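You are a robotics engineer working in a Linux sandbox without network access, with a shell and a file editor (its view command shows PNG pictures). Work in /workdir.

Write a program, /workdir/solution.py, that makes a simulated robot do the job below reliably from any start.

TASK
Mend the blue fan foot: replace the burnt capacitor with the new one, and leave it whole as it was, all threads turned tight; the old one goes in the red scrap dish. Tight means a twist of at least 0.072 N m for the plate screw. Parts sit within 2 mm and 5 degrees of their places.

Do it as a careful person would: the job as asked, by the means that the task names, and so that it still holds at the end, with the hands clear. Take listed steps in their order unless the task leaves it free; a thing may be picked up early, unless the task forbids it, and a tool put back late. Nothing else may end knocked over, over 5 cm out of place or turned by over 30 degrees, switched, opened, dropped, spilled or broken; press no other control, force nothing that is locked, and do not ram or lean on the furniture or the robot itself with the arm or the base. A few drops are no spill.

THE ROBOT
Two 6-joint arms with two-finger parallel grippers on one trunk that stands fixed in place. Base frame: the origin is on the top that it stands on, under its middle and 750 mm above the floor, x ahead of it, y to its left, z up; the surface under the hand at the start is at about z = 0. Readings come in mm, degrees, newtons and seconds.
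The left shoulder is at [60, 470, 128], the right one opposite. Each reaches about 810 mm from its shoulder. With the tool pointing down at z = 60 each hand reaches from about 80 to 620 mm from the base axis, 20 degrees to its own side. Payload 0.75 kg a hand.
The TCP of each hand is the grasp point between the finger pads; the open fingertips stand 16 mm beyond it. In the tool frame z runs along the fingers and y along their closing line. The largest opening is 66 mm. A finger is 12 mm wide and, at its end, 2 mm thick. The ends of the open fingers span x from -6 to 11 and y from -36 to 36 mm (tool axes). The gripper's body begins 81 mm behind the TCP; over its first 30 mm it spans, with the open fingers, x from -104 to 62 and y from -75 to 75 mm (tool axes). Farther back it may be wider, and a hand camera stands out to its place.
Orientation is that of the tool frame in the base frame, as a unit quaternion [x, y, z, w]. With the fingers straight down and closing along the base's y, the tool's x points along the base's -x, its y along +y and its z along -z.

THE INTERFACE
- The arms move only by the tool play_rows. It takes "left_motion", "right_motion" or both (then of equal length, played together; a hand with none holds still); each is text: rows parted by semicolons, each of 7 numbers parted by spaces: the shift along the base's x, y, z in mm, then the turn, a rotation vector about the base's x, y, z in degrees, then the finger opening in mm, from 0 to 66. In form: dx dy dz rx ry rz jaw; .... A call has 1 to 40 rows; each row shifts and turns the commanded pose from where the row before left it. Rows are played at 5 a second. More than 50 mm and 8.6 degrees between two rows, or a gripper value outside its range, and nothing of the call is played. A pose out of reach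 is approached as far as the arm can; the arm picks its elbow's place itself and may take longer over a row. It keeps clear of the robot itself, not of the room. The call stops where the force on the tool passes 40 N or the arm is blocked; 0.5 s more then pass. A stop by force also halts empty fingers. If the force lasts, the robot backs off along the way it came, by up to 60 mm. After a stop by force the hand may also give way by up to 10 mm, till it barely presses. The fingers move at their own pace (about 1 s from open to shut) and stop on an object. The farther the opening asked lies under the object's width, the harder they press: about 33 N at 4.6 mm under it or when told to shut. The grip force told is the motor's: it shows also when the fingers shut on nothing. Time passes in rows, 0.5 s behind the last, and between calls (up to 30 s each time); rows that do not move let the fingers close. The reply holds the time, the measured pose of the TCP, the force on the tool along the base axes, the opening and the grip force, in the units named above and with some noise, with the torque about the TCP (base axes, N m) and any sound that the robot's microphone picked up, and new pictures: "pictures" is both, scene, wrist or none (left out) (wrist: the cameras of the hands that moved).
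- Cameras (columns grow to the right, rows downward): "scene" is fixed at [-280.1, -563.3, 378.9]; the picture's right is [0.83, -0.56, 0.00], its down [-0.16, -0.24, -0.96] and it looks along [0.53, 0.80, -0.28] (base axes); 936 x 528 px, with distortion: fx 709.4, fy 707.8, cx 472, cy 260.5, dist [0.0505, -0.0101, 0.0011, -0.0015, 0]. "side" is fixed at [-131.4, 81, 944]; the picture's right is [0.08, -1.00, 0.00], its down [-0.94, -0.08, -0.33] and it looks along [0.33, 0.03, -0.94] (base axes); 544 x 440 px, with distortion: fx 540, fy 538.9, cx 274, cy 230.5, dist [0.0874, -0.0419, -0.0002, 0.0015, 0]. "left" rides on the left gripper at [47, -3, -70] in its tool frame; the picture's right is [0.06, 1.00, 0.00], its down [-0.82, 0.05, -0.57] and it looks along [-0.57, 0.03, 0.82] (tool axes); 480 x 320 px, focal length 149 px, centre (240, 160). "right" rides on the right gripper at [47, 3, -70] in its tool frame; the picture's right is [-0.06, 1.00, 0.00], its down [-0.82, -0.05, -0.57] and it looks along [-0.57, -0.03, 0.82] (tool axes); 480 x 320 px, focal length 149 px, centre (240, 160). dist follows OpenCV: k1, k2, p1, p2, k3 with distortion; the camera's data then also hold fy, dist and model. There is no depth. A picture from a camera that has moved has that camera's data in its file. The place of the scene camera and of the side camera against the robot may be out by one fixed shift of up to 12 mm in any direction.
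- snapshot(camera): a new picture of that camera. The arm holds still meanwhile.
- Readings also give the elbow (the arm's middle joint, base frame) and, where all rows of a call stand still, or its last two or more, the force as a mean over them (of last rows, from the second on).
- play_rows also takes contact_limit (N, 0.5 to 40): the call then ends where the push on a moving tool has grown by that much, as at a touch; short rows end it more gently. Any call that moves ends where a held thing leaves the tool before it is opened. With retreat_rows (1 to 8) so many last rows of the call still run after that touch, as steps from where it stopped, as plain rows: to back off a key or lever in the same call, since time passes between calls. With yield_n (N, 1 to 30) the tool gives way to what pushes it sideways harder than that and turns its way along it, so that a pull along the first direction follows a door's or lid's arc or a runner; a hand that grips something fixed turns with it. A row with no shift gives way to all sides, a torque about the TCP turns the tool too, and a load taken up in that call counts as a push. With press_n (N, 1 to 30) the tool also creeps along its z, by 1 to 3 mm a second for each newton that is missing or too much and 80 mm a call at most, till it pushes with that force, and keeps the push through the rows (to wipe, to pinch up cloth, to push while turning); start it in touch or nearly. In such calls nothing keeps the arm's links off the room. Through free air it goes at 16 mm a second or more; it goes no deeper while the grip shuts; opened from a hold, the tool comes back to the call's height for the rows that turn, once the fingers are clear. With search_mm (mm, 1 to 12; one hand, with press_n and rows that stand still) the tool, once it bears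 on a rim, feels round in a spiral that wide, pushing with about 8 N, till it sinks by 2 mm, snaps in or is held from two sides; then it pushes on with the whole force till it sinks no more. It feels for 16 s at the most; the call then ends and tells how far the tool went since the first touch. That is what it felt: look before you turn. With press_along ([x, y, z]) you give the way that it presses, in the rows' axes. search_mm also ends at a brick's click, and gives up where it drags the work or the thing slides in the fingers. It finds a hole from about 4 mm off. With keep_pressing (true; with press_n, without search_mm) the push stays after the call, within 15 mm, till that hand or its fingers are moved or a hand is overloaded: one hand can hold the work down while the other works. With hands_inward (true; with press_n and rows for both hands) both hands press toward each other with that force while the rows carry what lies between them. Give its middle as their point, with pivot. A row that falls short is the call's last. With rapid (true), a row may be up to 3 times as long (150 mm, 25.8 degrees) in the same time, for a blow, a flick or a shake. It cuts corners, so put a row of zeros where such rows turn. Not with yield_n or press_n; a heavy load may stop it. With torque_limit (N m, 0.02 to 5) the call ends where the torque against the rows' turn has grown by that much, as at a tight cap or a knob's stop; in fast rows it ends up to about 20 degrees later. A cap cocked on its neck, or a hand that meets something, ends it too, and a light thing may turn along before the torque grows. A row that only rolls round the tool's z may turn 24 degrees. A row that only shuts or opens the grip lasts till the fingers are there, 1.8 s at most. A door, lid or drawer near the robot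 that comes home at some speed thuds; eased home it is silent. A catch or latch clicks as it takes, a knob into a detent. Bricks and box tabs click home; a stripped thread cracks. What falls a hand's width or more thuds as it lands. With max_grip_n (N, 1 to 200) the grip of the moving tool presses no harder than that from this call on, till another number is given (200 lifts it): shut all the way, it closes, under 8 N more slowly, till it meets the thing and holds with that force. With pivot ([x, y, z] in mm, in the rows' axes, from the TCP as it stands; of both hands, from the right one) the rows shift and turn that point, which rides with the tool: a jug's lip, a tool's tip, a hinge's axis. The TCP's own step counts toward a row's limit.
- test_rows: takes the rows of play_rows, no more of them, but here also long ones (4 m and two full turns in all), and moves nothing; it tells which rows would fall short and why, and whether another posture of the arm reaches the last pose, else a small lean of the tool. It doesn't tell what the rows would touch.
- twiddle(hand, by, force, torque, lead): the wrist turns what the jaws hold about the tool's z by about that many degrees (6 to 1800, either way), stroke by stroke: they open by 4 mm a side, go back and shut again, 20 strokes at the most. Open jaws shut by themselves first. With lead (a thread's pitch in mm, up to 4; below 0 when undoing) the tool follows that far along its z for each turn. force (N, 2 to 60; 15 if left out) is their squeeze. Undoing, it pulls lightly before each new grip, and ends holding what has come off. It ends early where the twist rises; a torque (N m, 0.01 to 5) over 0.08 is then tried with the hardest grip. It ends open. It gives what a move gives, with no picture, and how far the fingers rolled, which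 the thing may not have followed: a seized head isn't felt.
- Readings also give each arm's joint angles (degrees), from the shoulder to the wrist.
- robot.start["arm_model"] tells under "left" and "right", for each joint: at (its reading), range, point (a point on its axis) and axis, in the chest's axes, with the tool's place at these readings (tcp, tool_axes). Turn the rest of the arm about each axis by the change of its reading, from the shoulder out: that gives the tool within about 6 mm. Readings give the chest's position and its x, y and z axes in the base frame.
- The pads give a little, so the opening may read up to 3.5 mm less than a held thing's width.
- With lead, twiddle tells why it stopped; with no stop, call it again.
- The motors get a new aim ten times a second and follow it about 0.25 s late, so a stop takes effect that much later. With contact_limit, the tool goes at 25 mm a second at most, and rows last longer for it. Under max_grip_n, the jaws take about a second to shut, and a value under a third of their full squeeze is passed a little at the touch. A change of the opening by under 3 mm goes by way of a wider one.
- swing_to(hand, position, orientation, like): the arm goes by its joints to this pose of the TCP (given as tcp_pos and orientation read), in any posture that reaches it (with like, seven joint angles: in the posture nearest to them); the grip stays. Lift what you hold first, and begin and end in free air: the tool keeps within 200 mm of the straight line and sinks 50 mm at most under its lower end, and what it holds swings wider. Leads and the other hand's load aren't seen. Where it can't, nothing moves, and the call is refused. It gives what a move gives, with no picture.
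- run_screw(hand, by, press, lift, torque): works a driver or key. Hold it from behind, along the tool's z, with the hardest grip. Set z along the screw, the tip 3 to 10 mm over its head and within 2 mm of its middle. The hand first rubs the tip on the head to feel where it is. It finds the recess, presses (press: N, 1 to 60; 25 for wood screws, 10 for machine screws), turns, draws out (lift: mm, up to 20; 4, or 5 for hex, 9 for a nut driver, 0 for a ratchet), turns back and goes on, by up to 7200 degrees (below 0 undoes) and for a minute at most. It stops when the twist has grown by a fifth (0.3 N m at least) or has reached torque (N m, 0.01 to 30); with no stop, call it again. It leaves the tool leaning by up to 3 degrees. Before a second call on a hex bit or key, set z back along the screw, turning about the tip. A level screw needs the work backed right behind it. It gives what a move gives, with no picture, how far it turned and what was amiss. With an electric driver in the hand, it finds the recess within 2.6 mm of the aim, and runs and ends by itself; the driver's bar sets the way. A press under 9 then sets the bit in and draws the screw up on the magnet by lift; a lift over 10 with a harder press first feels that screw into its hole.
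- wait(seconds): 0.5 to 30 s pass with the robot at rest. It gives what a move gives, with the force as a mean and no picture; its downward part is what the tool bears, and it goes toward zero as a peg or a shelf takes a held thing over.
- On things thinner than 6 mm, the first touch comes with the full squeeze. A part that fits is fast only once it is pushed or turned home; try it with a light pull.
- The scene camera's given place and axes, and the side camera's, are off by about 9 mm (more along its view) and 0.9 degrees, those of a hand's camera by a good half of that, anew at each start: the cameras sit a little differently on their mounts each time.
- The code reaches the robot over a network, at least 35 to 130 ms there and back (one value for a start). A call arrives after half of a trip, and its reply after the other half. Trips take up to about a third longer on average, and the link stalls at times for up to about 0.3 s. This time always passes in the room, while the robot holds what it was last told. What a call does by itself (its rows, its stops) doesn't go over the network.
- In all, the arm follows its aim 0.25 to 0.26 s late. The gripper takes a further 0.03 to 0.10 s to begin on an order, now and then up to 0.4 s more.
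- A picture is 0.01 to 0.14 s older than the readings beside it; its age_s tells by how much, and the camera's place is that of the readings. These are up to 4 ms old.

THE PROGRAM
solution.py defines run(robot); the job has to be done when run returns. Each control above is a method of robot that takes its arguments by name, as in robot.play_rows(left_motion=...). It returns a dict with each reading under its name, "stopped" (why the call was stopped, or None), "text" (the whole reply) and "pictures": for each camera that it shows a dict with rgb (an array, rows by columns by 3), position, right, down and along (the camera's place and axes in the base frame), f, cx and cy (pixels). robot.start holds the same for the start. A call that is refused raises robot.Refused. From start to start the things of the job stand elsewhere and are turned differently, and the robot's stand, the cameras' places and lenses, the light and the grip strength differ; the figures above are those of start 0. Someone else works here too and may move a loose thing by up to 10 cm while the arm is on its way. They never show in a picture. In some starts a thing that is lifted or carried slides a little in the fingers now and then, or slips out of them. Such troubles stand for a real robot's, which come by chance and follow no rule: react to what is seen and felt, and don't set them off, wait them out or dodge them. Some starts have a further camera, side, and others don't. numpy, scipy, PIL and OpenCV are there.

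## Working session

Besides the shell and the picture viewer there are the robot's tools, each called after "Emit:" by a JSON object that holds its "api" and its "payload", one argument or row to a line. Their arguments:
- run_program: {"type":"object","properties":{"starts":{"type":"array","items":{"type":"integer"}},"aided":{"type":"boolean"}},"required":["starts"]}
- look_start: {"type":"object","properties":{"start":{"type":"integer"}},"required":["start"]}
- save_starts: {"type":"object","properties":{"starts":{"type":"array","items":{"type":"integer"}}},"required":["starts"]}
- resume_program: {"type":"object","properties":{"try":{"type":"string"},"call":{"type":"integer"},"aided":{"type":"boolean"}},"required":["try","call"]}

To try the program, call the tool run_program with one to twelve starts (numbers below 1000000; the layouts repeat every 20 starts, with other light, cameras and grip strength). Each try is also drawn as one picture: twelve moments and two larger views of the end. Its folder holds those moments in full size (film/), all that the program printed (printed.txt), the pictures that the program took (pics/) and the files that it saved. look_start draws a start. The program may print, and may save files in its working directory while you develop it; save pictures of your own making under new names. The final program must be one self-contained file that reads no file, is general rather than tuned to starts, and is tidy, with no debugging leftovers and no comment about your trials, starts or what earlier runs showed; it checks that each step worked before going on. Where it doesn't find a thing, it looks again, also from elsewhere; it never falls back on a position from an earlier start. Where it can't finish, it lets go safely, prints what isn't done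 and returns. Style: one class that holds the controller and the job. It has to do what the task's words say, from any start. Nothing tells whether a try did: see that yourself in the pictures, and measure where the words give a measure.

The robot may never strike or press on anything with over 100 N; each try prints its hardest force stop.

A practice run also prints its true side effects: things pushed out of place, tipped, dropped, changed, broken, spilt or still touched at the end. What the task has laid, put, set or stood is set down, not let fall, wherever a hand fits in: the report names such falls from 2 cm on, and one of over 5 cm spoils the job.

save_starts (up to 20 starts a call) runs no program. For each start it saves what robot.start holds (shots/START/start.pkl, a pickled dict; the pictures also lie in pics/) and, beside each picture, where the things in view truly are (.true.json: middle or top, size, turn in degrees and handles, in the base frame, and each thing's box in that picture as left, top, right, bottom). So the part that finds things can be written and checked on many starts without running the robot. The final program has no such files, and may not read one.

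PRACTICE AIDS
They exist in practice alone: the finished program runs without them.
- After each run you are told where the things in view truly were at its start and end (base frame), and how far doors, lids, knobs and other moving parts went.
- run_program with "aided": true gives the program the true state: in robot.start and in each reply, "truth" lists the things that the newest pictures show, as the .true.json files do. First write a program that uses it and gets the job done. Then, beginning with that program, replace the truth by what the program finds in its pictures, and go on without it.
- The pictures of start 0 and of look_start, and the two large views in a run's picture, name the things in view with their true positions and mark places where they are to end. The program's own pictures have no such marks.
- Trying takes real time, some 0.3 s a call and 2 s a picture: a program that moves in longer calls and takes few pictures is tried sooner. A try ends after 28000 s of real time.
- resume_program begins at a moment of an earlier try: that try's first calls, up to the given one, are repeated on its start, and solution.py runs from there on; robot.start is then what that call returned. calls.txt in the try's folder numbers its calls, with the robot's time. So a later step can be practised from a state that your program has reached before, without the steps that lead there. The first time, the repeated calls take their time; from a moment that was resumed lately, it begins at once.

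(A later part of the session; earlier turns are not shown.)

Emit:
{"api": "run_program", "payload": {
  "starts": [322,325,326,327,328,329,330,331,332,333,334,339],
  "aided": true
}}

```text
start 322: the program ran to its end; ended at 1538 s after 671 calls; force stops 0; side effects: none; picture: runs/038_start322/film.png
truly, at the start (base frame, mm): bottom plate middle [185.0, 30.0, 55.0], turned -90.0 degrees; new capacitor middle [229.0, -117.0, 21.0], turned 30.0 degrees; plate screw middle [130.0, 85.0, 47.0], turned -90.0 degrees; plate screw middle [240.0, 85.0, 47.0], turned -90.0 degrees; plate screw middle [130.0, -25.0, 47.0], turned -90.0 degrees; plate screw middle [240.0, -25.0, 47.0], turned -90.0 degrees; red scrap dish top [126.0, 179.0, 12.0], turned -60.0 degrees; cross screwdriver middle [257.0, -175.0, 112.0], turned 176.0 degrees; blue fan foot middle [185.0, 30.0, 30.0], turned -90.0 degrees; repair tray middle [185.0, 30.0, 42.0], turned -90.0 degrees; fan foot leaflet middle [466.0, 172.0, 133.0], turned -96.0 degrees; red scrap dish middle [126.0, 179.0, 17.0], turned -60.0 degrees
truly, at the end (base frame, mm): bottom plate middle [187.0, 30.0, 54.0], turned -90.0 degrees; new capacitor middle [187.0, 31.0, 32.0], turned 90.0 degrees; plate screw middle [133.0, 86.0, 47.0], turned 176.0 degrees; plate screw middle [243.0, 85.0, 47.0], turned 140.0 degrees; plate screw middle [132.0, -24.0, 47.0], turned 129.0 degrees; plate screw middle [242.0, -25.0, 47.0], turned 165.0 degrees; burnt capacitor middle [129.0, 177.0, 25.0], turned -90.0 degrees; red scrap dish top [128.0, 181.0, 12.0], turned -60.0 degrees; cross screwdriver middle [256.0, -174.0, 112.0], turned -166.0 degrees; red scrap dish middle [128.0, 181.0, 17.0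], turned -60.0 degrees; blue work shorts middle [390.0, -455.0, 29.0], its own corners (two of the hem, then the upper outer ends) [[356.0, -501.0, 2.0], [452.0, -490.0, 1.0], [458.0, -496.0, 35.0], [391.0, -542.0, 1.0]], the middle of its top edge [479.0, -444.0, 55.0], 24% lying open; fan foot leaflet middle [466.0, 172.0, 133.0], turned -96.0 degrees; blue fan foot middle [187.0, 31.0, 30.0], turned -90.0 degrees; repair tray middle [186.0, 30.0, 42.0], turned -90.0 degrees
The fan foot is mended.

start 325: the program ran to its end; ended at 597 s after 268 calls; force stops 5, the hardest at 49 N; side effects: rp foot is still touched; picture: runs/038_start325/film.png
truly, at the start (base frame, mm): bottom plate middle [185.0, 30.0, 55.0], turned -90.0 degrees; new capacitor middle [320.0, -15.0, 13.0], turned -86.0 degrees; plate screw middle [130.0, 85.0, 47.0], turned -90.0 degrees; plate screw middle [240.0, 85.0, 47.0], turned -90.0 degrees; plate screw middle [130.0, -25.0, 47.0], turned -90.0 degrees; plate screw middle [240.0, -25.0, 47.0], turned -90.0 degrees; red scrap dish top [255.0, 215.0, 12.0], turned -90.0 degrees; cross screwdriver middle [257.0, -175.0, 112.0], turned 176.0 degrees; blue fan foot middle [185.0, 30.0, 30.0], turned -90.0 degrees; repair tray middle [185.0, 30.0, 42.0], turned -90.0 degrees; fan foot leaflet middle [459.0, 144.0, 133.0], turned -86.0 degrees; red scrap dish middle [255.0, 215.0, 17.0], turned -90.0 degrees
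truly, at the end (base frame, mm): bottom plate middle [186.0, -38.0, 75.0], turned -86.0 degrees; new capacitor middle [320.0, -15.0, 13.0], turned -86.0 degrees; plate screw middle [128.0, 44.0, 20.0], turned 160.0 degrees; plate screw middle [238.0, 18.0, 57.0], turned 4.0 degrees; plate screw middle [135.0, -96.0, 78.0], turned -162.0 degrees; burnt capacitor middle [120.0, 89.0, 32.0], turned -90.0 degrees; red scrap dish top [190.0, 279.0, 12.0], turned -90.0 degrees; cross screwdriver middle [190.0, -115.0, 112.0], turned 174.0 degrees; red scrap dish middle [190.0, 279.0, 17.0], turned -90.0 degrees; blue work shorts middle [391.0, -455.0, 29.0], its own corners (two of the hem, then the upper outer ends) [[356.0, -501.0, 2.0], [453.0, -490.0, 1.0], [458.0, -496.0, 35.0], [391.0, -542.0, 1.0]], the middle of its top edge [479.0, -444.0, 55.0], 24% lying open; fan foot leaflet middle [459.0, 144.0, 133.0], turned -86.0 degrees; blue fan foot middle [120.0, 89.0, 30.0], turned -90.0 degrees; repair tray middle [120.0, 88.0, 42.0], turned -90.0 degrees
Trouble with taking the plate off: stopped in row 2 (left hand): the force on the tool passed its limit at 42 N (the readings are from after the stop); the commanded pose is now the measured one.
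Trouble with taking the plate off: stopped in row 6 (left hand): the force on the tool passed its limit at 49 N (the readings are from after the stop); the commanded pose is now the measured one.
Trouble with taking the plate off: stopped in row 7 (left hand): the force on the tool passed its limit at 49 N (the readings are from after the stop); the commanded pose is now the measured one.
Trouble with taking the plate off: stopped in row 7 (left hand): the force on the tool passed its limit at 45 N (the readings are from after the stop); the commanded pose is now the measured one.
Trouble with taking the plate off: stopped in row 7 (left hand): the force on the tool passed its limit at 40 N (the readings are from after the stop); the commanded pose is now the measured one.
Trouble with sliding the tray back: without the plate there is nothing to pull it by.
Trouble with sliding the tray back: without the plate there is nothing to pull it by.
Trouble with sliding the tray back: without the plate there is nothing to pull it by.
Trouble with sliding the tray back: without the plate there is nothing to pull it by.
Trouble with sliding the tray back: without the plate there is nothing to pull it by.
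Not done: taking the plate off, putting the burnt capacitor in the dish, fitting the new capacitor, putting the plate back, running the screws in, tightening the screws, sliding the tray back

start 326: the program ran to its end; ended at 1308 s after 573 calls; force stops 0; side effects: none; picture: runs/038_start326/film.png
truly, at the start (base frame, mm): bottom plate middle [185.0, 30.0, 55.0], turned -90.0 degrees; new capacitor middle [337.0, 8.0, 13.0], turned 95.0 degrees; plate screw middle [130.0, 85.0, 47.0], turned -90.0 degrees; plate screw middle [240.0, 85.0, 47.0], turned -90.0 degrees; plate screw middle [130.0, -25.0, 47.0], turned -90.0 degrees; plate screw middle [240.0, -25.0, 47.0], turned -90.0 degrees; red scrap dish top [218.0, 185.0, 12.0], turned 9.0 degrees; cross screwdriver middle [257.0, -175.0, 112.0], turned 176.0 degrees; blue fan foot middle [185.0, 30.0, 30.0], turned -90.0 degrees; fan foot leaflet middle [470.0, 69.0, 133.0], turned -90.0 degrees; repair tray middle [185.0, 30.0, 42.0], turned -90.0 degrees; red scrap dish middle [218.0, 185.0, 17.0], turned 9.0 degrees
truly, at the end (base frame, mm): bottom plate middle [184.0, 32.0, 54.0], turned -90.0 degrees; new capacitor middle [184.0, 32.0, 32.0], turned 90.0 degrees; plate screw middle [129.0, 88.0, 47.0], turned 114.0 degrees; plate screw middle [239.0, 87.0, 47.0], turned 164.0 degrees; plate screw middle [128.0, -22.0, 47.0], turned 157.0 degrees; plate screw middle [238.0, -23.0, 47.0], turned 159.0 degrees; burnt capacitor middle [219.0, 185.0, 25.0], turned -90.0 degrees; red scrap dish top [218.0, 189.0, 12.0], turned 9.0 degrees; cross screwdriver middle [254.0, -172.0, 112.0], turned -162.0 degrees; red scrap dish middle [218.0, 189.0, 17.0], turned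 9.0 degrees; blue work shorts middle [390.0, -455.0, 29.0], its own corners (two of the hem, then the upper outer ends) [[356.0, -501.0, 2.0], [452.0, -490.0, 1.0], [458.0, -496.0, 35.0], [391.0, -542.0, 1.0]], the middle of its top edge [479.0, -444.0, 55.0], 24% lying open; blue fan foot middle [184.0, 32.0, 30.0], turned -90.0 degrees; repair tray middle [184.0, 32.0, 42.0], turned -90.0 degrees; fan foot leaflet middle [470.0, 69.0, 133.0], turned -90.0 degrees
The fan foot is mended.

start 327: the program ran to its end; ended at 1354 s after 598 calls; force stops 0; side effects: none; picture: runs/038_start327/film.png
truly, at the start (base frame, mm): bottom plate middle [185.0, 80.0, 55.0], turned -90.0 degrees; new capacitor middle [248.0, -62.0, 21.0], turned -102.0 degrees; plate screw middle [130.0, 135.0, 47.0], turned -90.0 degrees; plate screw middle [240.0, 135.0, 47.0], turned -90.0 degrees; plate screw middle [130.0, 25.0, 47.0], turned -90.0 degrees; plate screw middle [240.0, 25.0, 47.0], turned -90.0 degrees; red scrap dish top [255.0, 265.0, 12.0], turned -90.0 degrees; blue work shorts middle [390.0, -405.0, 29.0], its own corners (two of the hem, then the upper outer ends) [[356.0, -451.0, 2.0], [452.0, -440.0, 1.0], [458.0, -446.0, 35.0], [391.0, -492.0, 1.0]], the middle of its top edge [479.0, -394.0, 55.0], 24% lying open; cross screwdriver middle [257.0, -125.0, 112.0], turned 176.0 degrees; red scrap dish middle [255.0, 265.0, 17.0], turned -90.0 degrees; fan foot leaflet middle [444.0, 173.0, 133.0], turned -91.0 degrees
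truly, at the end (base frame, mm): bottom plate middle [183.0, 85.0, 54.0], turned -90.0 degrees; new capacitor middle [183.0, 86.0, 32.0], turned -90.0 degrees; plate screw middle [128.0, 140.0, 47.0], turned 170.0 degrees; plate screw middle [238.0, 141.0, 47.0], turned 177.0 degrees; plate screw middle [128.0, 30.0, 47.0], turned 162.0 degrees; plate screw middle [238.0, 31.0, 47.0], turned 172.0 degrees; burnt capacitor middle [255.0, 270.0, 25.0], turned -90.0 degrees; red scrap dish top [253.0, 272.0, 12.0], turned -90.0 degrees; cross screwdriver middle [255.0, -118.0, 112.0], turned -176.0 degrees; red scrap dish middle [253.0, 272.0, 17.0], turned -90.0 degrees; blue work shorts middle [390.0, -405.0, 29.0], its own corners (two of the hem, then the upper outer ends) [[356.0, -451.0, 2.0], [452.0, -440.0, 1.0], [458.0, -446.0, 35.0], [391.0, -492.0, 1.0]], the middle of its top edge [479.0, -394.0, 55.0], 24% lying open; fan foot leaflet middle [444.0, 173.0, 133.0], turned -91.0 degrees; blue fan foot middle [183.0, 86.0, 30.0], turned -90.0 degrees; repair tray middle [183.0, 85.0, 42.0], turned -90.0 degrees
The fan foot is mended.

start 328: the program ran to its end; ended at 1379 s after 609 calls; force stops 0; side effects: none; picture: runs/038_start328/film.png
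truly, at the start (base frame, mm): bottom plate middle [185.0, 80.0, 55.0], turned -90.0 degrees; new capacitor middle [183.0, -119.0, 21.0], turned 70.0 degrees; plate screw middle [130.0, 135.0, 47.0], turned -90.0 degrees; plate screw middle [240.0, 135.0, 47.0], turned -90.0 degrees; plate screw middle [130.0, 25.0, 47.0], turned -90.0 degrees; plate screw middle [240.0, 25.0, 47.0], turned -90.0 degrees; red scrap dish top [217.0, 218.0, 12.0], turned 5.0 degrees; blue work shorts middle [390.0, -405.0, 29.0], its own corners (two of the hem, then the upper outer ends) [[356.0, -451.0, 2.0], [452.0, -440.0, 1.0], [458.0, -446.0, 35.0], [391.0, -492.0, 1.0]], the middle of its top edge [479.0, -394.0, 55.0], 24% lying open; fan foot leaflet middle [473.0, 156.0, 133.0], turned -78.0 degrees; cross screwdriver middle [257.0, -125.0, 112.0], turned 176.0 degrees; red scrap dish middle [217.0, 218.0, 17.0], turned 5.0 degrees
truly, at the end (base frame, mm): bottom plate middle [184.0, 88.0, 54.0], turned -90.0 degrees; new capacitor middle [184.0, 87.0, 32.0], turned 89.0 degrees; plate screw middle [130.0, 143.0, 47.0], turned 163.0 degrees; plate screw middle [240.0, 142.0, 47.0], turned 150.0 degrees; plate screw middle [128.0, 33.0, 47.0], turned 113.0 degrees; plate screw middle [238.0, 32.0, 47.0], turned 161.0 degrees; burnt capacitor middle [220.0, 222.0, 25.0], turned -90.0 degrees; red scrap dish top [218.0, 227.0, 12.0], turned 5.0 degrees; cross screwdriver middle [253.0, -117.0, 112.0], turned -175.0 degrees; red scrap dish middle [218.0, 227.0, 17.0], turned 5.0 degrees; blue work shorts middle [390.0, -405.0, 29.0], its own corners (two of the hem, then the upper outer ends) [[356.0, -451.0, 2.0], [452.0, -440.0, 1.0], [458.0, -446.0, 35.0], [391.0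, -492.0, 1.0]], the middle of its top edge [479.0, -394.0, 55.0], 24% lying open; blue fan foot middle [184.0, 87.0, 30.0], turned -91.0 degrees; repair tray middle [184.0, 87.0, 42.0], turned -91.0 degrees; fan foot leaflet middle [473.0, 156.0, 133.0], turned -78.0 degrees
The fan foot is mended.

start 329: the program ran to its end; ended at 1278 s after 573 calls; force stops 0; side effects: none; picture: runs/038_start329/film.png
truly, at the start (base frame, mm): bottom plate middle [185.0, 30.0, 55.0], turned -90.0 degrees; new capacitor middle [138.0, -158.0, 21.0], turned -127.0 degrees; plate screw middle [130.0, 85.0, 47.0], turned -90.0 degrees; plate screw middle [240.0, 85.0, 47.0], turned -90.0 degrees; plate screw middle [130.0, -25.0, 47.0], turned -90.0 degrees; plate screw middle [240.0, -25.0, 47.0], turned -90.0 degrees; red scrap dish top [255.0, 215.0, 12.0], turned -90.0 degrees; cross screwdriver middle [257.0, -175.0, 112.0], turned 176.0 degrees; fan foot leaflet middle [452.0, 54.0, 133.0], turned -81.0 degrees; repair tray middle [185.0, 30.0, 42.0], turned -90.0 degrees; blue fan foot middle [185.0, 30.0, 30.0], turned -90.0 degrees; red scrap dish middle [255.0, 215.0, 17.0], turned -90.0 degrees
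truly, at the end (base frame, mm): bottom plate middle [186.0, 30.0, 54.0], turned -90.0 degrees; new capacitor middle [186.0, 31.0, 32.0], turned -90.0 degrees; plate screw middle [132.0, 86.0, 47.0], turned -141.0 degrees; plate screw middle [242.0, 85.0, 47.0], turned 155.0 degrees; plate screw middle [130.0, -24.0, 47.0], turned 162.0 degrees; plate screw middle [240.0, -25.0, 47.0], turned 136.0 degrees; burnt capacitor middle [258.0, 218.0, 25.0], turned -91.0 degrees; red scrap dish top [258.0, 216.0, 12.0], turned -91.0 degrees; cross screwdriver middle [254.0, -174.0, 112.0], turned -167.0 degrees; red scrap dish middle [258.0, 216.0, 17.0], turned -91.0 degrees; blue work shorts middle [391.0, -455.0, 29.0], its own corners (two of the hem, then the upper outer ends) [[356.0, -501.0, 2.0], [453.0, -490.0, 1.0], [458.0, -496.0, 35.0], [391.0, -542.0, 1.0]], the middle of its top edge [479.0, -444.0, 55.0], 24% lying open; blue fan foot middle [186.0, 31.0, 30.0], turned -91.0 degrees; repair tray middle [185.0, 30.0, 42.0], turned -91.0 degrees; fan foot leaflet middle [452.0, 54.0, 133.0], turned -81.0 degrees
The fan foot is mended.

start 330: the program ran to its end; ended at 1313 s after 585 calls; force stops 0; side effects: none; picture: runs/038_start330/film.png
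truly, at the start (base frame, mm): bottom plate middle [185.0, 30.0, 55.0], turned -90.0 degrees; new capacitor middle [174.0, -180.0, 21.0], turned 84.0 degrees; plate screw middle [130.0, 85.0, 47.0], turned -90.0 degrees; plate screw middle [240.0, 85.0, 47.0], turned -90.0 degrees; plate screw middle [130.0, -25.0, 47.0], turned -90.0 degrees; plate screw middle [240.0, -25.0, 47.0], turned -90.0 degrees; red scrap dish top [228.0, 177.0, 12.0], turned 156.0 degrees; cross screwdriver middle [257.0, -175.0, 112.0], turned 176.0 degrees; blue fan foot middle [185.0, 30.0, 30.0], turned -90.0 degrees; repair tray middle [185.0, 30.0, 42.0], turned -90.0 degrees; fan foot leaflet middle [447.0, 140.0, 133.0], turned -96.0 degrees; red scrap dish middle [228.0, 177.0, 17.0], turned 156.0 degrees
truly, at the end (base frame, mm): bottom plate middle [183.0, 27.0, 54.0], turned -89.0 degrees; new capacitor middle [183.0, 28.0, 32.0], turned 91.0 degrees; plate screw middle [128.0, 82.0, 47.0], turned 175.0 degrees; plate screw middle [238.0, 84.0, 47.0], turned 20.0 degrees; plate screw middle [129.0, -28.0, 47.0], turned 139.0 degrees; plate screw middle [239.0, -26.0, 47.0], turned 153.0 degrees; burnt capacitor middle [221.0, 178.0, 25.0], turned -90.0 degrees; red scrap dish top [225.0, 178.0, 12.0], turned 157.0 degrees; cross screwdriver middle [258.0, -175.0, 112.0], turned -167.0 degrees; red scrap dish middle [225.0, 178.0, 17.0], turned 157.0 degrees; blue work shorts middle [390.0, -455.0, 29.0], its own corners (two of the hem, then the upper outer ends) [[356.0, -501.0, 2.0], [452.0, -490.0, 1.0], [458.0, -496.0, 35.0], [391.0, -542.0, 1.0]], the middle of its top edge [479.0, -444.0, 55.0], 24% lying open; fan foot leaflet middle [447.0, 140.0, 133.0], turned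 -96.0 degrees; blue fan foot middle [183.0, 28.0, 30.0], turned -89.0 degrees; repair tray middle [184.0, 27.0, 42.0], turned -89.0 degrees
The fan foot is mended.

start 331: the program ran to its end; ended at 1337 s after 591 calls; force stops 0; side effects: none; picture: runs/038_start331/film.png
truly, at the start (base frame, mm): bottom plate middle [185.0, 30.0, 55.0], turned -90.0 degrees; new capacitor middle [329.0, 78.0, 13.0], turned 18.0 degrees; plate screw middle [130.0, 85.0, 47.0], turned -90.0 degrees; plate screw middle [240.0, 85.0, 47.0], turned -90.0 degrees; plate screw middle [130.0, -25.0, 47.0], turned -90.0 degrees; plate screw middle [240.0, -25.0, 47.0], turned -90.0 degrees; red scrap dish top [151.0, 176.0, 12.0], turned 24.0 degrees; blue work shorts middle [390.0, -455.0, 29.0], its own corners (two of the hem, then the upper outer ends) [[356.0, -501.0, 2.0], [452.0, -490.0, 1.0], [458.0, -496.0, 35.0], [391.0, -542.0, 1.0]], the middle of its top edge [479.0, -444.0, 55.0], 24% lying open; red scrap dish middle [151.0, 176.0, 17.0], turned 24.0 degrees; cross screwdriver middle [257.0, -175.0, 112.0], turned 176.0 degrees; fan foot leaflet middle [472.0, 23.0, 133.0], turned -93.0 degrees; blue fan foot middle [185.0, 30.0, 30.0], turned -90.0 degrees; repair tray middle [185.0, 30.0, 42.0], turned -90.0 degrees
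truly, at the end (base frame, mm): bottom plate middle [183.0, 32.0, 54.0], turned -90.0 degrees; new capacitor middle [184.0, 32.0, 32.0], turned 90.0 degrees; plate screw middle [129.0, 87.0, 47.0], turned 167.0 degrees; plate screw middle [239.0, 88.0, 47.0], turned 94.0 degrees; plate screw middle [129.0, -23.0, 47.0], turned 123.0 degrees; plate screw middle [239.0, -22.0, 47.0], turned 163.0 degrees; burnt capacitor middle [155.0, 178.0, 25.0], turned -88.0 degrees; red scrap dish top [150.0, 180.0, 12.0], turned 25.0 degrees; cross screwdriver middle [257.0, -172.0, 112.0], turned -162.0 degrees; red scrap dish middle [150.0, 180.0, 17.0], turned 25.0 degrees; blue work shorts middle [390.0, -455.0, 29.0], its own corners (two of the hem, then the upper outer ends) [[356.0, -501.0, 2.0], [452.0, -490.0, 1.0], [458.0, -496.0, 35.0], [391.0, -542.0, 1.0]], the middle of its top edge [479.0, -444.0, 55.0], 24% lying open; blue fan foot middle [184.0, 32.0, 30.0], turned -90.0 degrees; repair tray middle [184.0, 32.0, 42.0], turned -90.0 degrees
The fan foot is mended.

start 332: the program ran to its end; ended at 1589 s after 754 calls; force stops 0; side effects: none; picture: runs/038_start332/film.png
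truly, at the start (base frame, mm): bottom plate middle [185.0, 30.0, 55.0], turned -90.0 degrees; new capacitor middle [184.0, 173.0, 21.0], turned 88.0 degrees; plate screw middle [130.0, 85.0, 47.0], turned -90.0 degrees; plate screw middle [240.0, 85.0, 47.0], turned -90.0 degrees; plate screw middle [130.0, -25.0, 47.0], turned -90.0 degrees; plate screw middle [240.0, -25.0, 47.0], turned -90.0 degrees; red scrap dish top [255.0, 215.0, 12.0], turned -90.0 degrees; cross screwdriver middle [257.0, -175.0, 112.0], turned 176.0 degrees; blue fan foot middle [185.0, 30.0, 30.0], turned -90.0 degrees; repair tray middle [185.0, 30.0, 42.0], turned -90.0 degrees; fan foot leaflet middle [478.0, 93.0, 133.0], turned -98.0 degrees; red scrap dish middle [255.0, 215.0, 17.0], turned -90.0 degrees
truly, at the end (base frame, mm): bottom plate middle [187.0, 33.0, 54.0], turned -91.0 degrees; new capacitor middle [187.0, 34.0, 32.0], turned 89.0 degrees; plate screw middle [132.0, 90.0, 47.0], turned 159.0 degrees; plate screw middle [242.0, 88.0, 47.0], turned 158.0 degrees; plate screw middle [131.0, -20.0, 47.0], turned 148.0 degrees; plate screw middle [241.0, -22.0, 47.0], turned 147.0 degrees; burnt capacitor middle [258.0, 219.0, 25.0], turned -91.0 degrees; red scrap dish top [258.0, 219.0, 12.0], turned -91.0 degrees; cross screwdriver middle [254.0, -171.0, 112.0], turned -175.0 degrees; red scrap dish middle [258.0, 219.0, 17.0], turned -91.0 degrees; blue work shorts middle [390.0, -455.0, 29.0], its own corners (two of the hem, then the upper outer ends) [[356.0, -501.0, 2.0], [452.0, -490.0, 1.0], [458.0, -496.0, 35.0], [391.0, -542.0, 1.0]], the middle of its top edge [479.0, -444.0, 55.0], 24% lying open; blue fan foot middle [187.0, 34.0, 30.0], turned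 -91.0 degrees; repair tray middle [186.0, 33.0, 42.0], turned -91.0 degrees; fan foot leaflet middle [478.0, 93.0, 133.0], turned -98.0 degrees
Trouble with fitting the new capacitor: the new capacitor doesn't snap into its socket.
The fan foot is mended.

start 333: the program ran to its end; ended at 1397 s after 635 calls; force stops 0; side effects: none; picture: runs/038_start333/film.png
truly, at the start (base frame, mm): bottom plate middle [185.0, 80.0, 55.0], turned -90.0 degrees; new capacitor middle [145.0, 205.0, 21.0], turned -57.0 degrees; plate screw middle [240.0, 135.0, 47.0], turned -90.0 degrees; plate screw middle [130.0, 25.0, 47.0], turned -90.0 degrees; plate screw middle [240.0, 25.0, 47.0], turned -90.0 degrees; red scrap dish top [255.0, 265.0, 12.0], turned -90.0 degrees; blue work shorts middle [390.0, -405.0, 29.0], its own corners (two of the hem, then the upper outer ends) [[356.0, -451.0, 2.0], [452.0, -440.0, 1.0], [458.0, -446.0, 35.0], [391.0, -492.0, 1.0]], the middle of its top edge [479.0, -394.0, 55.0], 24% lying open; fan foot leaflet middle [463.0, 240.0, 133.0], turned -99.0 degrees; cross screwdriver middle [257.0, -125.0, 112.0], turned 176.0 degrees; red scrap dish middle [255.0, 265.0, 17.0], turned -90.0 degrees
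truly, at the end (base frame, mm): bottom plate middle [181.0, 84.0, 54.0], turned -89.0 degrees; new capacitor middle [182.0, 85.0, 32.0], turned -90.0 degrees; plate screw middle [127.0, 139.0, 47.0], turned 143.0 degrees; plate screw middle [237.0, 140.0, 47.0], turned 147.0 degrees; plate screw middle [127.0, 29.0, 47.0], turned 168.0 degrees; plate screw middle [237.0, 30.0, 47.0], turned 168.0 degrees; burnt capacitor middle [249.0, 268.0, 25.0], turned -90.0 degrees; red scrap dish top [253.0, 271.0, 12.0], turned -90.0 degrees; cross screwdriver middle [255.0, -119.0, 112.0], turned -165.0 degrees; red scrap dish middle [253.0, 271.0, 17.0], turned -90.0 degrees; blue work shorts middle [390.0, -405.0, 29.0], its own corners (two of the hem, then the upper outer ends) [[356.0, -451.0, 2.0], [452.0, -440.0, 1.0], [458.0, -446.0, 35.0], [391.0, -492.0, 1.0]], the middle of its top edge [479.0, -394.0, 55.0], 24% lying open; fan foot leaflet middle [463.0, 240.0, 133.0], turned -99.0 degrees; blue fan foot middle [182.0, 85.0, 30.0], turned -90.0 degrees; repair tray middle [183.0, 84.0, 42.0], turned -90.0 degrees
Trouble with putting the plate back: the load slipped out of the left hand.
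The fan foot is mended.

start 334: the program ran to its end; ended at 870 s after 420 calls; force stops 0; side effects: none; picture: runs/038_start334/film.png
truly, at the start (base frame, mm): bottom plate middle [185.0, 80.0, 55.0], turned -90.0 degrees; new capacitor middle [334.0, 88.0, 13.0], turned -44.0 degrees; plate screw middle [130.0, 135.0, 47.0], turned -90.0 degrees; plate screw middle [240.0, 135.0, 47.0], turned -90.0 degrees; plate screw middle [130.0, 25.0, 47.0], turned -90.0 degrees; plate screw middle [240.0, 25.0, 47.0], turned -90.0 degrees; red scrap dish top [255.0, 265.0, 12.0], turned -90.0 degrees; blue work shorts middle [390.0, -405.0, 29.0], its own corners (two of the hem, then the upper outer ends) [[356.0, -451.0, 2.0], [452.0, -440.0, 1.0], [458.0, -446.0, 35.0], [391.0, -492.0, 1.0]], the middle of its top edge [479.0, -394.0, 55.0], 24% lying open; red scrap dish middle [255.0, 265.0, 17.0], turned -90.0 degrees; cross screwdriver middle [257.0, -125.0, 112.0], turned 176.0 degrees; fan foot leaflet middle [477.0, 118.0, 133.0], turned -90.0 degrees
truly, at the end (base frame, mm): bottom plate middle [84.0, 189.0, 20.0], turned -89.0 degrees; new capacitor middle [334.0, 88.0, 13.0], turned -44.0 degrees; plate screw middle [27.0, 242.0, 12.0], turned 166.0 degrees; plate screw middle [137.0, 245.0, 12.0], turned -144.0 degrees; plate screw middle [139.0, 137.0, 15.0], turned -158.0 degrees; burnt capacitor middle [251.0, 154.0, 25.0], turned -89.0 degrees; red scrap dish top [252.0, 153.0, 12.0], turned -88.0 degrees; cross screwdriver middle [261.0, -243.0, 112.0], turned 160.0 degrees; blue work shorts middle [390.0, -405.0, 29.0], its own corners (two of the hem, then the upper outer ends) [[356.0, -451.0, 2.0], [452.0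, -440.0, 1.0], [458.0, -446.0, 35.0], [391.0, -492.0, 1.0]], the middle of its top edge [479.0, -394.0, 55.0], 24% lying open; red scrap dish middle [252.0, 153.0, 17.0], turned -88.0 degrees; repair tray middle [186.0, -39.0, 42.0], turned -89.0 degrees; blue fan foot middle [186.0, -39.0, 30.0], turned -88.0 degrees; fan foot leaflet middle [477.0, 118.0, 133.0], turned -90.0 degrees
Trouble with fitting the new capacitor: the new capacitor isn't found.
Trouble with fitting the new capacitor: the new capacitor isn't found.
Trouble with fitting the new capacitor: the new capacitor isn't found.
Trouble with fitting the new capacitor: the new capacitor isn't found.
Trouble with fitting the new capacitor: the new capacitor isn't found.
Trouble with sliding the tray back: without the plate there is nothing to pull it by.
Trouble with sliding the tray back: without the plate there is nothing to pull it by.
Trouble with sliding the tray back: without the plate there is nothing to pull it by.
Trouble with sliding the tray back: without the plate there is nothing to pull it by.
Trouble with sliding the tray back: without the plate there is nothing to pull it by.
Not done: fitting the new capacitor, putting the plate back, running the screws in, tightening the screws, sliding the tray back

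start 339: the program ran to its end; ended at 641 s after 299 calls; force stops 0; side effects: rp foot was pushed out of place; rp foot is still touched; picture: runs/038_start339/film.png
truly, at the start (base frame, mm): bottom plate middle [185.0, 30.0, 55.0], turned -90.0 degrees; new capacitor middle [200.0, 139.0, 21.0], turned -20.0 degrees; plate screw middle [130.0, 85.0, 47.0], turned -90.0 degrees; plate screw middle [240.0, 85.0, 47.0], turned -90.0 degrees; plate screw middle [130.0, -25.0, 47.0], turned -90.0 degrees; plate screw middle [240.0, -25.0, 47.0], turned -90.0 degrees; red scrap dish top [255.0, 215.0, 12.0], turned -90.0 degrees; cross screwdriver middle [257.0, -175.0, 112.0], turned 176.0 degrees; fan foot leaflet middle [471.0, -4.0, 133.0], turned -102.0 degrees; blue fan foot middle [185.0, 30.0, 30.0], turned -90.0 degrees; repair tray middle [185.0, 30.0, 42.0], turned -90.0 degrees; red scrap dish middle [255.0, 215.0, 17.0], turned -90.0 degrees
truly, at the end (base frame, mm): bottom plate middle [86.0, 174.0, 23.0], turned -94.0 degrees; new capacitor middle [187.0, 96.0, 21.0], turned -18.0 degrees; plate screw middle [66.0, 128.0, 12.0], turned -24.0 degrees; plate screw middle [145.0, 224.0, 15.0], turned 84.0 degrees; plate screw middle [110.0, 179.0, 12.0], turned -84.0 degrees; plate screw middle [98.0, 256.0, 4.0], turned -90.0 degrees; burnt capacitor middle [122.0, -22.0, 56.0], turned -102.0 degrees; red scrap dish top [242.0, 175.0, 12.0], turned -89.0 degrees; cross screwdriver middle [251.0, -220.0, 112.0], turned 170.0 degrees; red scrap dish middle [242.0, 175.0, 17.0], turned -89.0 degrees; blue work shorts middle [390.0, -455.0, 29.0], its own corners (two of the hem, then the upper outer ends) [[356.0, -501.0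, 2.0], [452.0, -490.0, 1.0], [458.0, -496.0, 35.0], [391.0, -542.0, 1.0]], the middle of its top edge [479.0, -444.0, 55.0], 24% lying open; blue fan foot middle [122.0, -22.0, 54.0], turned -102.0 degrees; repair tray middle [175.0, -17.0, 42.0], turned -88.0 degrees
Trouble with putting the burnt capacitor in the dish: the fan foot isn't seen in its place.
Trouble with putting the burnt capacitor in the dish: the fan foot isn't seen in its place.
Trouble with putting the burnt capacitor in the dish: the fan foot isn't seen in its place.
Trouble with putting the burnt capacitor in the dish: the fan foot isn't seen in its place.
Trouble with putting the burnt capacitor in the dish: the fan foot isn't seen in its place.
Trouble with sliding the tray back: without the plate there is nothing to pull it by.
Trouble with sliding the tray back: without the plate there is nothing to pull it by.
Trouble with sliding the tray back: without the plate there is nothing to pull it by.
Trouble with sliding the tray back: without the plate there is nothing to pull it by.
Trouble with sliding the tray back: without the plate there is nothing to pull it by.
Not done: putting the burnt capacitor in the dish, fitting the new capacitor, putting the plate back, running the screws in, tightening the screws, sliding the tray back
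```

```bash
cd /workdir; cat sh.sh; for s in 325 339; do echo == $s; grep -v "look\|  !" runs/038_start$s/dbg.txt | cut -c1-260 | head -24; done
```

```text
#!/bin/bash
# sh.sh run_start pattern : compact dbg
grep -E "$2" runs/$1/dbg.txt | sed -E 's/plate s ([0-9-]+ [0-9-]+ [0-9]+) y[0-9-]+ /s \1/g; s/blue fa /F /g; s/ +/ /g' | cut -c1-${3:-200}
== 325
#56 level 64.70849740013216 None bottom  186 -47 55 y-89 t0
#56 DONE 0 draw_tray 83.5 bottom  186 -47 55 y-89 t0 | new cap 320 -15 13 y-86 t0 | plate s 130 7 47 y-89 t0 | plate s 240 9 47 y-89 t0 | plate s 132 -103 47 y-89 t0 | plate s 242 -101 47 y-89 t0 | blue fa 186 -47 30 y-89 t0 | red scr 252 146 17 y-89 t0
#74 DONE 1 ready_right_hand 114.4 bottom  186 -47 55 y-89 t0 | new cap 320 -15 13 y-86 t0 | plate s 130 7 47 y-89 t0 | plate s 240 9 47 y-89 t0 | plate s 132 -103 47 y-89 t0 | plate s 242 -101 47 y-89 t0 | blue fa 186 -47 30 y-89 t0 | red scr 252 146 17 y-89 t
#96 DONE 2 spin_screw 200.5 bottom  186 -47 55 y-88 t0 | new cap 320 -15 13 y-86 t0 | plate s 129 6 47 y-88 t0 | plate s 238 10 47 y-88 t0 | plate s 134 -104 52 y-163 t0 | plate s 243 -100 47 y-88 t0 | blue fa 186 -47 30 y-88 t0 | red scr 252 145 17 y-89 t0
#118 DONE 3 spin_screw 286.5 bottom  187 -47 55 y-88 t0 | new cap 320 -15 13 y-86 t0 | plate s 130 6 47 y-88 t0 | plate s 240 10 47 y-88 t0 | plate s 134 -103 52 y-164 t0 | plate s 244 -100 52 y172 t0 | blue fa 187 -47 30 y-88 t0 | red scr 252 145 17 y-89 t0
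#141 DONE 4 spin_screw 381.2 bottom  185 -46 55 y-89 t0 | new cap 320 -15 13 y-86 t0 | plate s 129 8 52 y-162 t0 | plate s 239 10 47 y-89 t0 | plate s 132 -102 52 y-165 t0 | plate s 242 -99 52 y171 t0 | blue fa 185 -46 30 y-89 t0 | red scr 252 146 17 y-89 t0
#165 DONE 5 spin_screw 474.9 bottom  187 -45 55 y-88 t0 | new cap 320 -15 13 y-86 t0 | plate s 130 7 52 y-161 t0 | plate s 240 11 52 y-16 t0 | plate s 133 -102 52 y-165 t0 | plate s 243 -99 52 y172 t0 | blue fa 187 -46 30 y-88 t0 | red scr 252 146 17 y-88 t0
#185 rim 0.32406825 [-2.94  0.85 58.43] [ 4.70 -6.70 -2.50] blue fa 185 -46 34 y-88 t3
#187 load 0.76 [-0.20  0.06 -2.76 -0.04 -0.80  0.07]
#189 load 0.59 [-1.44 -0.01 -0.42  0.01 -4.05 -0.01]
#191 FAIL 6 require:46 < play:411 < creep:509 < steer:518 < lower:838 < take_plate_off:995 RuntimeError: stopped in row 2 (left hand): the force on the tool passed its limit at 42 N (the readings are from after the stop); the commanded pose is now the measured
    bottom  85 180 59 y-89 t0 | new cap 320 -15 13 y-86 t0 | plate s 28 234 51 y-171 t0 | plate s 138 237 51 y-4 t0 | plate s 31 125 51 y-164 t0 | plate s 140 127 51 y153 t0 | blue fa 92 167 30 y-87 t0 | cross s 173 -33 112 y170 t88
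#198 load 0.76 [ 1.64 -0.09  0.09  0.11  2.09 -0.06]
#200 load 0.79 [-0.04 -0.06 -0.18  0.07  0.03 -0.04]
#201 FAIL 6 require:46 < play:411 < <genexpr>:439 < follow:439 < move:450 < move:1397 < carry:454 < lower:837 < take_plate_off:995 RuntimeError: stopped in row 6 (left hand): the force on the tool passed its limit at 49 N (the readings are from after the stop)
    bottom  83 181 59 y-89 t0 | new cap 320 -15 13 y-86 t0 | plate s 29 231 57 y-155 t63 | plate s 136 238 51 y-4 t0 | plate s 29 125 51 y-164 t0 | plate s 139 128 51 y153 t0 | burnt c 92 167 32 y-87 t0 | blue fa 92 167 30 y-87 t0 | cross s 173 -33 112 y171 t8
#208 load 0.81 [-1.71  0.07  0.25 -0.07  1.45  0.04]
#210 load 0.78 [-0.04  0.02  0.00 -0.01  0.04  0.02]
#211 FAIL 6 require:46 < play:411 < <genexpr>:439 < follow:439 < move:450 < move:1397 < carry:454 < lower:837 < take_plate_off:995 RuntimeError: stopped in row 7 (left hand): the force on the tool passed its limit at 49 N (the readings are from after the stop)
    bottom  83 182 59 y-89 t0 | new cap 320 -15 13 y-86 t0 | plate s 29 233 57 y-156 t64 | plate s 137 237 51 y-4 t0 | plate s 29 127 51 y-164 t0 | plate s 139 129 51 y152 t0 | burnt c 92 167 32 y-87 t0 | blue fa 92 167 30 y-87 t0 | cross s 173 -33 112 y171 t8
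#218 load 0.79 [ 0.26 -0.00 -0.17  0.01  1.55 -0.02]
#220 load 0.75 [-0.03  0.00  0.01 -0.00  0.03 -0.01]
#221 FAIL 6 require:46 < play:411 < <genexpr>:439 < follow:439 < move:450 < move:1397 < carry:454 < lower:837 < take_plate_off:995 RuntimeError: stopped in row 7 (left hand): the force on the tool passed its limit at 45 N (the readings are from after the stop)
    bottom  84 183 59 y-89 t0 | new cap 320 -15 13 y-86 t0 | plate s 30 233 57 y-155 t64 | plate s 138 238 51 y-4 t0 | plate s 30 128 51 y-164 t0 | plate s 140 130 51 y153 t0 | burnt c 92 167 32 y-87 t0 | blue fa 92 167 30 y-87 t0 | cross s 173 -33 112 y171 t8
== 339
#56 level 64.69940667905493 None bottom  187 -44 55 y-89 t0
#56 DONE 0 draw_tray 86.6 bottom  187 -44 55 y-89 t0 | new cap 200 70 21 y-19 t0 | plate s 131 10 47 y-89 t0 | plate s 241 12 47 y-89 t0 | plate s 133 -100 47 y-89 t0 | plate s 243 -98 47 y-89 t0 | blue fa 187 -44 30 y-89 t0 | red scr 254 148 17 y-89 t0
#74 DONE 1 ready_right_hand 117.7 bottom  187 -44 55 y-89 t0 | new cap 200 70 21 y-19 t0 | plate s 131 10 47 y-89 t0 | plate s 241 12 47 y-89 t0 | plate s 133 -100 47 y-89 t0 | plate s 243 -98 47 y-89 t0 | blue fa 187 -44 30 y-89 t0 | red scr 254 148 17 y-89 t
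#95 DONE 2 spin_screw 206.7 bottom  186 -44 55 y-89 t0 | new cap 200 70 21 y-19 t0 | plate s 130 11 47 y-89 t0 | plate s 240 12 47 y-89 t0 | plate s 131 -99 52 y-173 t0 | plate s 242 -98 47 y-89 t0 | blue fa 186 -44 30 y-89 t0 | red scr 253 148 17 y-89 t0
#117 DONE 3 spin_screw 295.8 bottom  188 -42 55 y-89 t0 | new cap 201 71 21 y-19 t0 | plate s 132 11 47 y-89 t0 | plate s 242 14 47 y-89 t0 | plate s 135 -99 52 y-173 t0 | plate s 245 -96 52 y153 t0 | blue fa 188 -42 30 y-89 t0 | red scr 254 149 17 y-89 t0
#139 DONE 4 spin_screw 392.4 bottom  187 -42 55 y-89 t0 | new cap 201 71 21 y-19 t0 | plate s 131 12 52 y-160 t0 | plate s 241 14 47 y-89 t0 | plate s 133 -98 52 y-174 t0 | plate s 243 -96 52 y153 t0 | blue fa 187 -42 30 y-89 t0 | red scr 254 149 17 y-89 t0
#162 DONE 5 spin_screw 487.7 bottom  189 -41 55 y-89 t0 | new cap 201 71 21 y-19 t0 | plate s 133 12 52 y-157 t0 | plate s 243 14 52 y64 t0 | plate s 135 -98 52 y179 t0 | plate s 245 -96 52 y152 t0 | blue fa 189 -42 30 y-89 t0 | red scr 254 149 17 y-89 t0
#182 rim 0.3053875 [-3.95  0.13 61.26] [ 5.10 -7.20 -2.80] blue fa 187 -42 33 y-88 t2
#184 load 0.65 [-0.90  0.09  0.15 -0.08 -1.00  0.07]
#186 load 0.25 [-0.24 -0.01 -2.33  0.01  0.59  0.00]
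#205 DONE 6 take_plate_off 546.0 bottom  87 175 23 y-93 t3 | new cap 187 96 21 y-18 t0 | plate s 66 128 12 y-25 t87 | plate s 145 225 16 y83 t13 | plate s 110 179 12 y-84 t89 | plate s 98 256 4 y-90 t76 | burnt c 122 -23 56 y-103 t15 | red scr 242 175 17 y-89 
#215 FAIL 7 inspect:773 < pull_old_capacitor:1076 < scrap_old_capacitor:1096 RuntimeError: the fan foot isn't seen in its place
    bottom  87 174 23 y-93 t3 | new cap 187 96 21 y-18 t0 | plate s 66 128 12 y-24 t89 | plate s 145 225 16 y83 t6 | plate s 110 179 12 y-84 t89 | plate s 98 256 4 y-90 t76 | burnt c 122 -23 56 y-103 t15 | blue fa 121 -23 54 y-103 t15 | cross s 251 -220 112 y1
#230 FAIL 7 inspect:773 < pull_old_capacitor:1076 < scrap_old_capacitor:1096 RuntimeError: the fan foot isn't seen in its place
    bottom  87 174 23 y-93 t3 | new cap 187 96 21 y-18 t0 | plate s 66 128 12 y-24 t89 | plate s 145 225 16 y83 t5 | plate s 110 179 12 y-84 t89 | plate s 98 256 4 y-90 t76 | burnt c 122 -22 56 y-103 t15 | blue fa 122 -23 54 y-103 t15 | cross s 251 -220 112 y1
#245 FAIL 7 inspect:773 < pull_old_capacitor:1076 < scrap_old_capacitor:1096 RuntimeError: the fan foot isn't seen in its place
    bottom  86 174 23 y-93 t3 | new cap 187 96 21 y-18 t0 | plate s 66 128 12 y-24 t89 | plate s 145 225 16 y83 t3 | plate s 110 179 12 y-84 t89 | plate s 98 256 4 y-90 t76 | burnt c 122 -22 56 y-103 t15 | blue fa 122 -23 54 y-103 t15 | cross s 251 -220 112 y1
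#260 FAIL 7 inspect:773 < pull_old_capacitor:1076 < scrap_old_capacitor:1096 RuntimeError: the fan foot isn't seen in its place
    bottom  86 174 23 y-94 t3 | new cap 187 96 21 y-18 t0 | plate s 66 128 12 y-24 t89 | plate s 145 224 16 y83 t3 | plate s 110 179 12 y-84 t89 | plate s 98 256 4 y-90 t76 | burnt c 122 -22 56 y-102 t15 | blue fa 122 -23 54 y-102 t15 | cross s 251 -220 112 y1
#275 FAIL 7 inspect:773 < pull_old_capacitor:1076 < scrap_old_capacitor:1096 RuntimeError: the fan foot isn't seen in its place
    bottom  86 174 23 y-94 t3 | new cap 187 96 21 y-18 t0 | plate s 66 128 12 y-24 t89 | plate s 145 224 15 y83 t3 | plate s 110 179 12 y-84 t89 | plate s 98 256 4 y-90 t76 | burnt c 122 -22 56 y-102 t15 | blue fa 122 -23 54 y-102 t15 | cross s 251 -220 112 y1
#276 DONE 18 empty_hand 617.1 bottom  86 174 23 y-94 t3 | new cap 187 96 21 y-18 t0 | plate s 66 128 12 y-24 t89 | plate s 145 224 15 y83 t3 | plate s 110 179 12 y-84 t89 | plate s 98 256 4 y-90 t76 | burnt c 122 -22 56 y-102 t15 | blue fa 122 -23 54 y-102 t15
#276 DONE 19 empty_hand 617.1 bottom  86 174 23 y-94 t3 | new cap 187 96 21 y-18 t0 | plate s 66 128 12 y-24 t89 | plate s 145 224 15 y83 t3 | plate s 110 179 12 y-84 t89 | plate s 98 256 4 y-90 t76 | burnt c 122 -22 56 y-102 t15 | blue fa 122 -23 54 y-102 t15
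#276 FAIL 20 require:46 < return_tray:1300 RuntimeError: without the plate there is nothing to pull it by
```

```bash
cd /workdir && cat lib.py; ls tmp
```

```text
import pickle,sys,numpy as np,glob,os
sys.path.insert(0,'/workdir')
from core import *
np.set_printoptions(precision=2, suppress=True, linewidth=220, floatmode='fixed')
class Fake:
    def __init__(s,start): s.start=start
    def snapshot(s,camera): return s.rep
def views(run,hand=None,sel=None):
    """yield (n, job, arm, view, rec) for each hand picture of a run"""
    L=pickle.load(open(f'/workdir/runs/{run}/log.pkl','rb'))
    F=Fake(L[0]); j=FanFootRepair(F)
    for r in L[1:]:
        for nm in ('left','right'):
            if nm in r.get('pictures',{}) and hand in (None,nm) and 'state' in r and (sel is None or r['n'] in sel):
                j.__dict__.update(pickle.loads(r['state'])); F.rep=r; a=getattr(j,nm)
                v=j.picture(a); v.rgb=r['pictures'][nm]['rgb']
                yield r['n'],j,a,v,r
def crop(v,c,w,h,sc,pts=(),txt='',img=None):
    x0,y0=int(c[0])-w//2,int(c[1])-h//2
    im=v.rgb[...,::-1] if img is None else np.clip(img,0,255).astype(np.uint8)
    if im.ndim==2: im=np.dstack([im]*3)
    im=cv2.copyMakeBorder(im,300,300,300,300,0)[y0+300:y0+300+h,x0+300:x0+300+w]
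    im=cv2.resize(im,None,fx=sc,fy=sc,interpolation=cv2.INTER_CUBIC)
    for k,P in enumerate(pts):
        for p in np.reshape(P,(-1,2)):
            cv2.circle(im,tuple(np.int32(np.clip(((p-[x0,y0])+.5)*sc*16,-1e6,1e6))),18,[(0,255,0),(0,0,255),(255,255,0),(255,0,255)][k%4],-1,cv2.LINE_AA,4)
    cv2.putText(im,str(txt),(2,12),0,.42,(0,255,255))
    return im
def sheet(ims,cols,out='/workdir/tmp/m.png'):
    ims=list(ims)
    while len(ims)%cols: ims.append(0*ims[0])
    cv2.imwrite(out,np.vstack([np.hstack(ims[i:i+cols]) for i in range(0,len(ims),cols)]))

def plan(v,cam,c,half,res,z,img=None):
    """top view: image right = -y, up = +x"""
    x,y=np.mgrid[half:-half:-res,half:-half:-res]
    px=project(v,cam,np.stack([x+c[0],y+c[1],np.full(x.shape,float(z))],-1)).astype(np.float32)
    im=np.ascontiguousarray(v.rgb[...,::-1]) if img is None else np.clip(img,0,255).astype(np.uint8)
    im=cv2.remap(im,px[...,0],px[...,1],cv2.INTER_CUBIC)
    return im if im.ndim==3 else np.dstack([im]*3)
def mark(im,c,half,res,pts,col=(0,255,0)):
    for p in np.reshape(pts,(-1,np.shape(pts)[-1])):
        cv2.circle(im,(int((half-(p[1]-c[1]))/res*16),int((half-(p[0]-c[0]))/res*16)),14,col,-1,cv2.LINE_AA,4)
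    return im
def circ(c,r,n=24):
    a=np.arange(n)*2*np.pi/n
    return np.array(c,float)+r*np.c_[np.cos(a),np.sin(a),0*a][:,:len(c)]
def state(run,n):
    L=pickle.load(open(f'/workdir/runs/{run}/log.pkl','rb'))
    return SimpleNamespace(**pickle.loads([r for r in L if r.get('n')==n][0]['state']))
def trace(run,hand,n0,n1):
    L=pickle.load(open(f'/workdir/runs/{run}/log.pkl','rb')); j=FanFootRepair(Fake(L[0]))
    for r in L[1:]:
        if n0<=r['n']<=n1 and 't' in r and 'state' in r:
            yield r,j,pickle.loads(r['state'])[hand]
def sil(v,P,parts): return project(v,v.camera,place(P,silhouette(v,P,parts)[0]))
def pr(P): return np.r_[P[:3,3],Rotation.from_matrix(P[:3,:3]).as_euler('xyz',degrees=True)]
def tr(r,*n): return ' | '.join('%s %d %d %d y%d t%d'%(t['name'][:7],*t['centre'],t.get('yaw') or 0,t.get('tilt') or 0) for t in r.get('truth',[]) if any(k in t['name'] for k in n) and 'centre' in t)
a.py
a1.py
a2.py
a3.py
a4.py
a5.py
a6.py
b.py
b1.py
b2.py
b3.py
c.py
cal.pkl
caps.pkl
d.py
e1.py
e19.py
e2.py
fing.pkl
fing.py
held.pkl
held.py
m.png
m2.png
sag.py
scr.pkl
scr.py
seat.py
src_033
strokes.py
sz.py
tab.py
tilt.py
x.py
```

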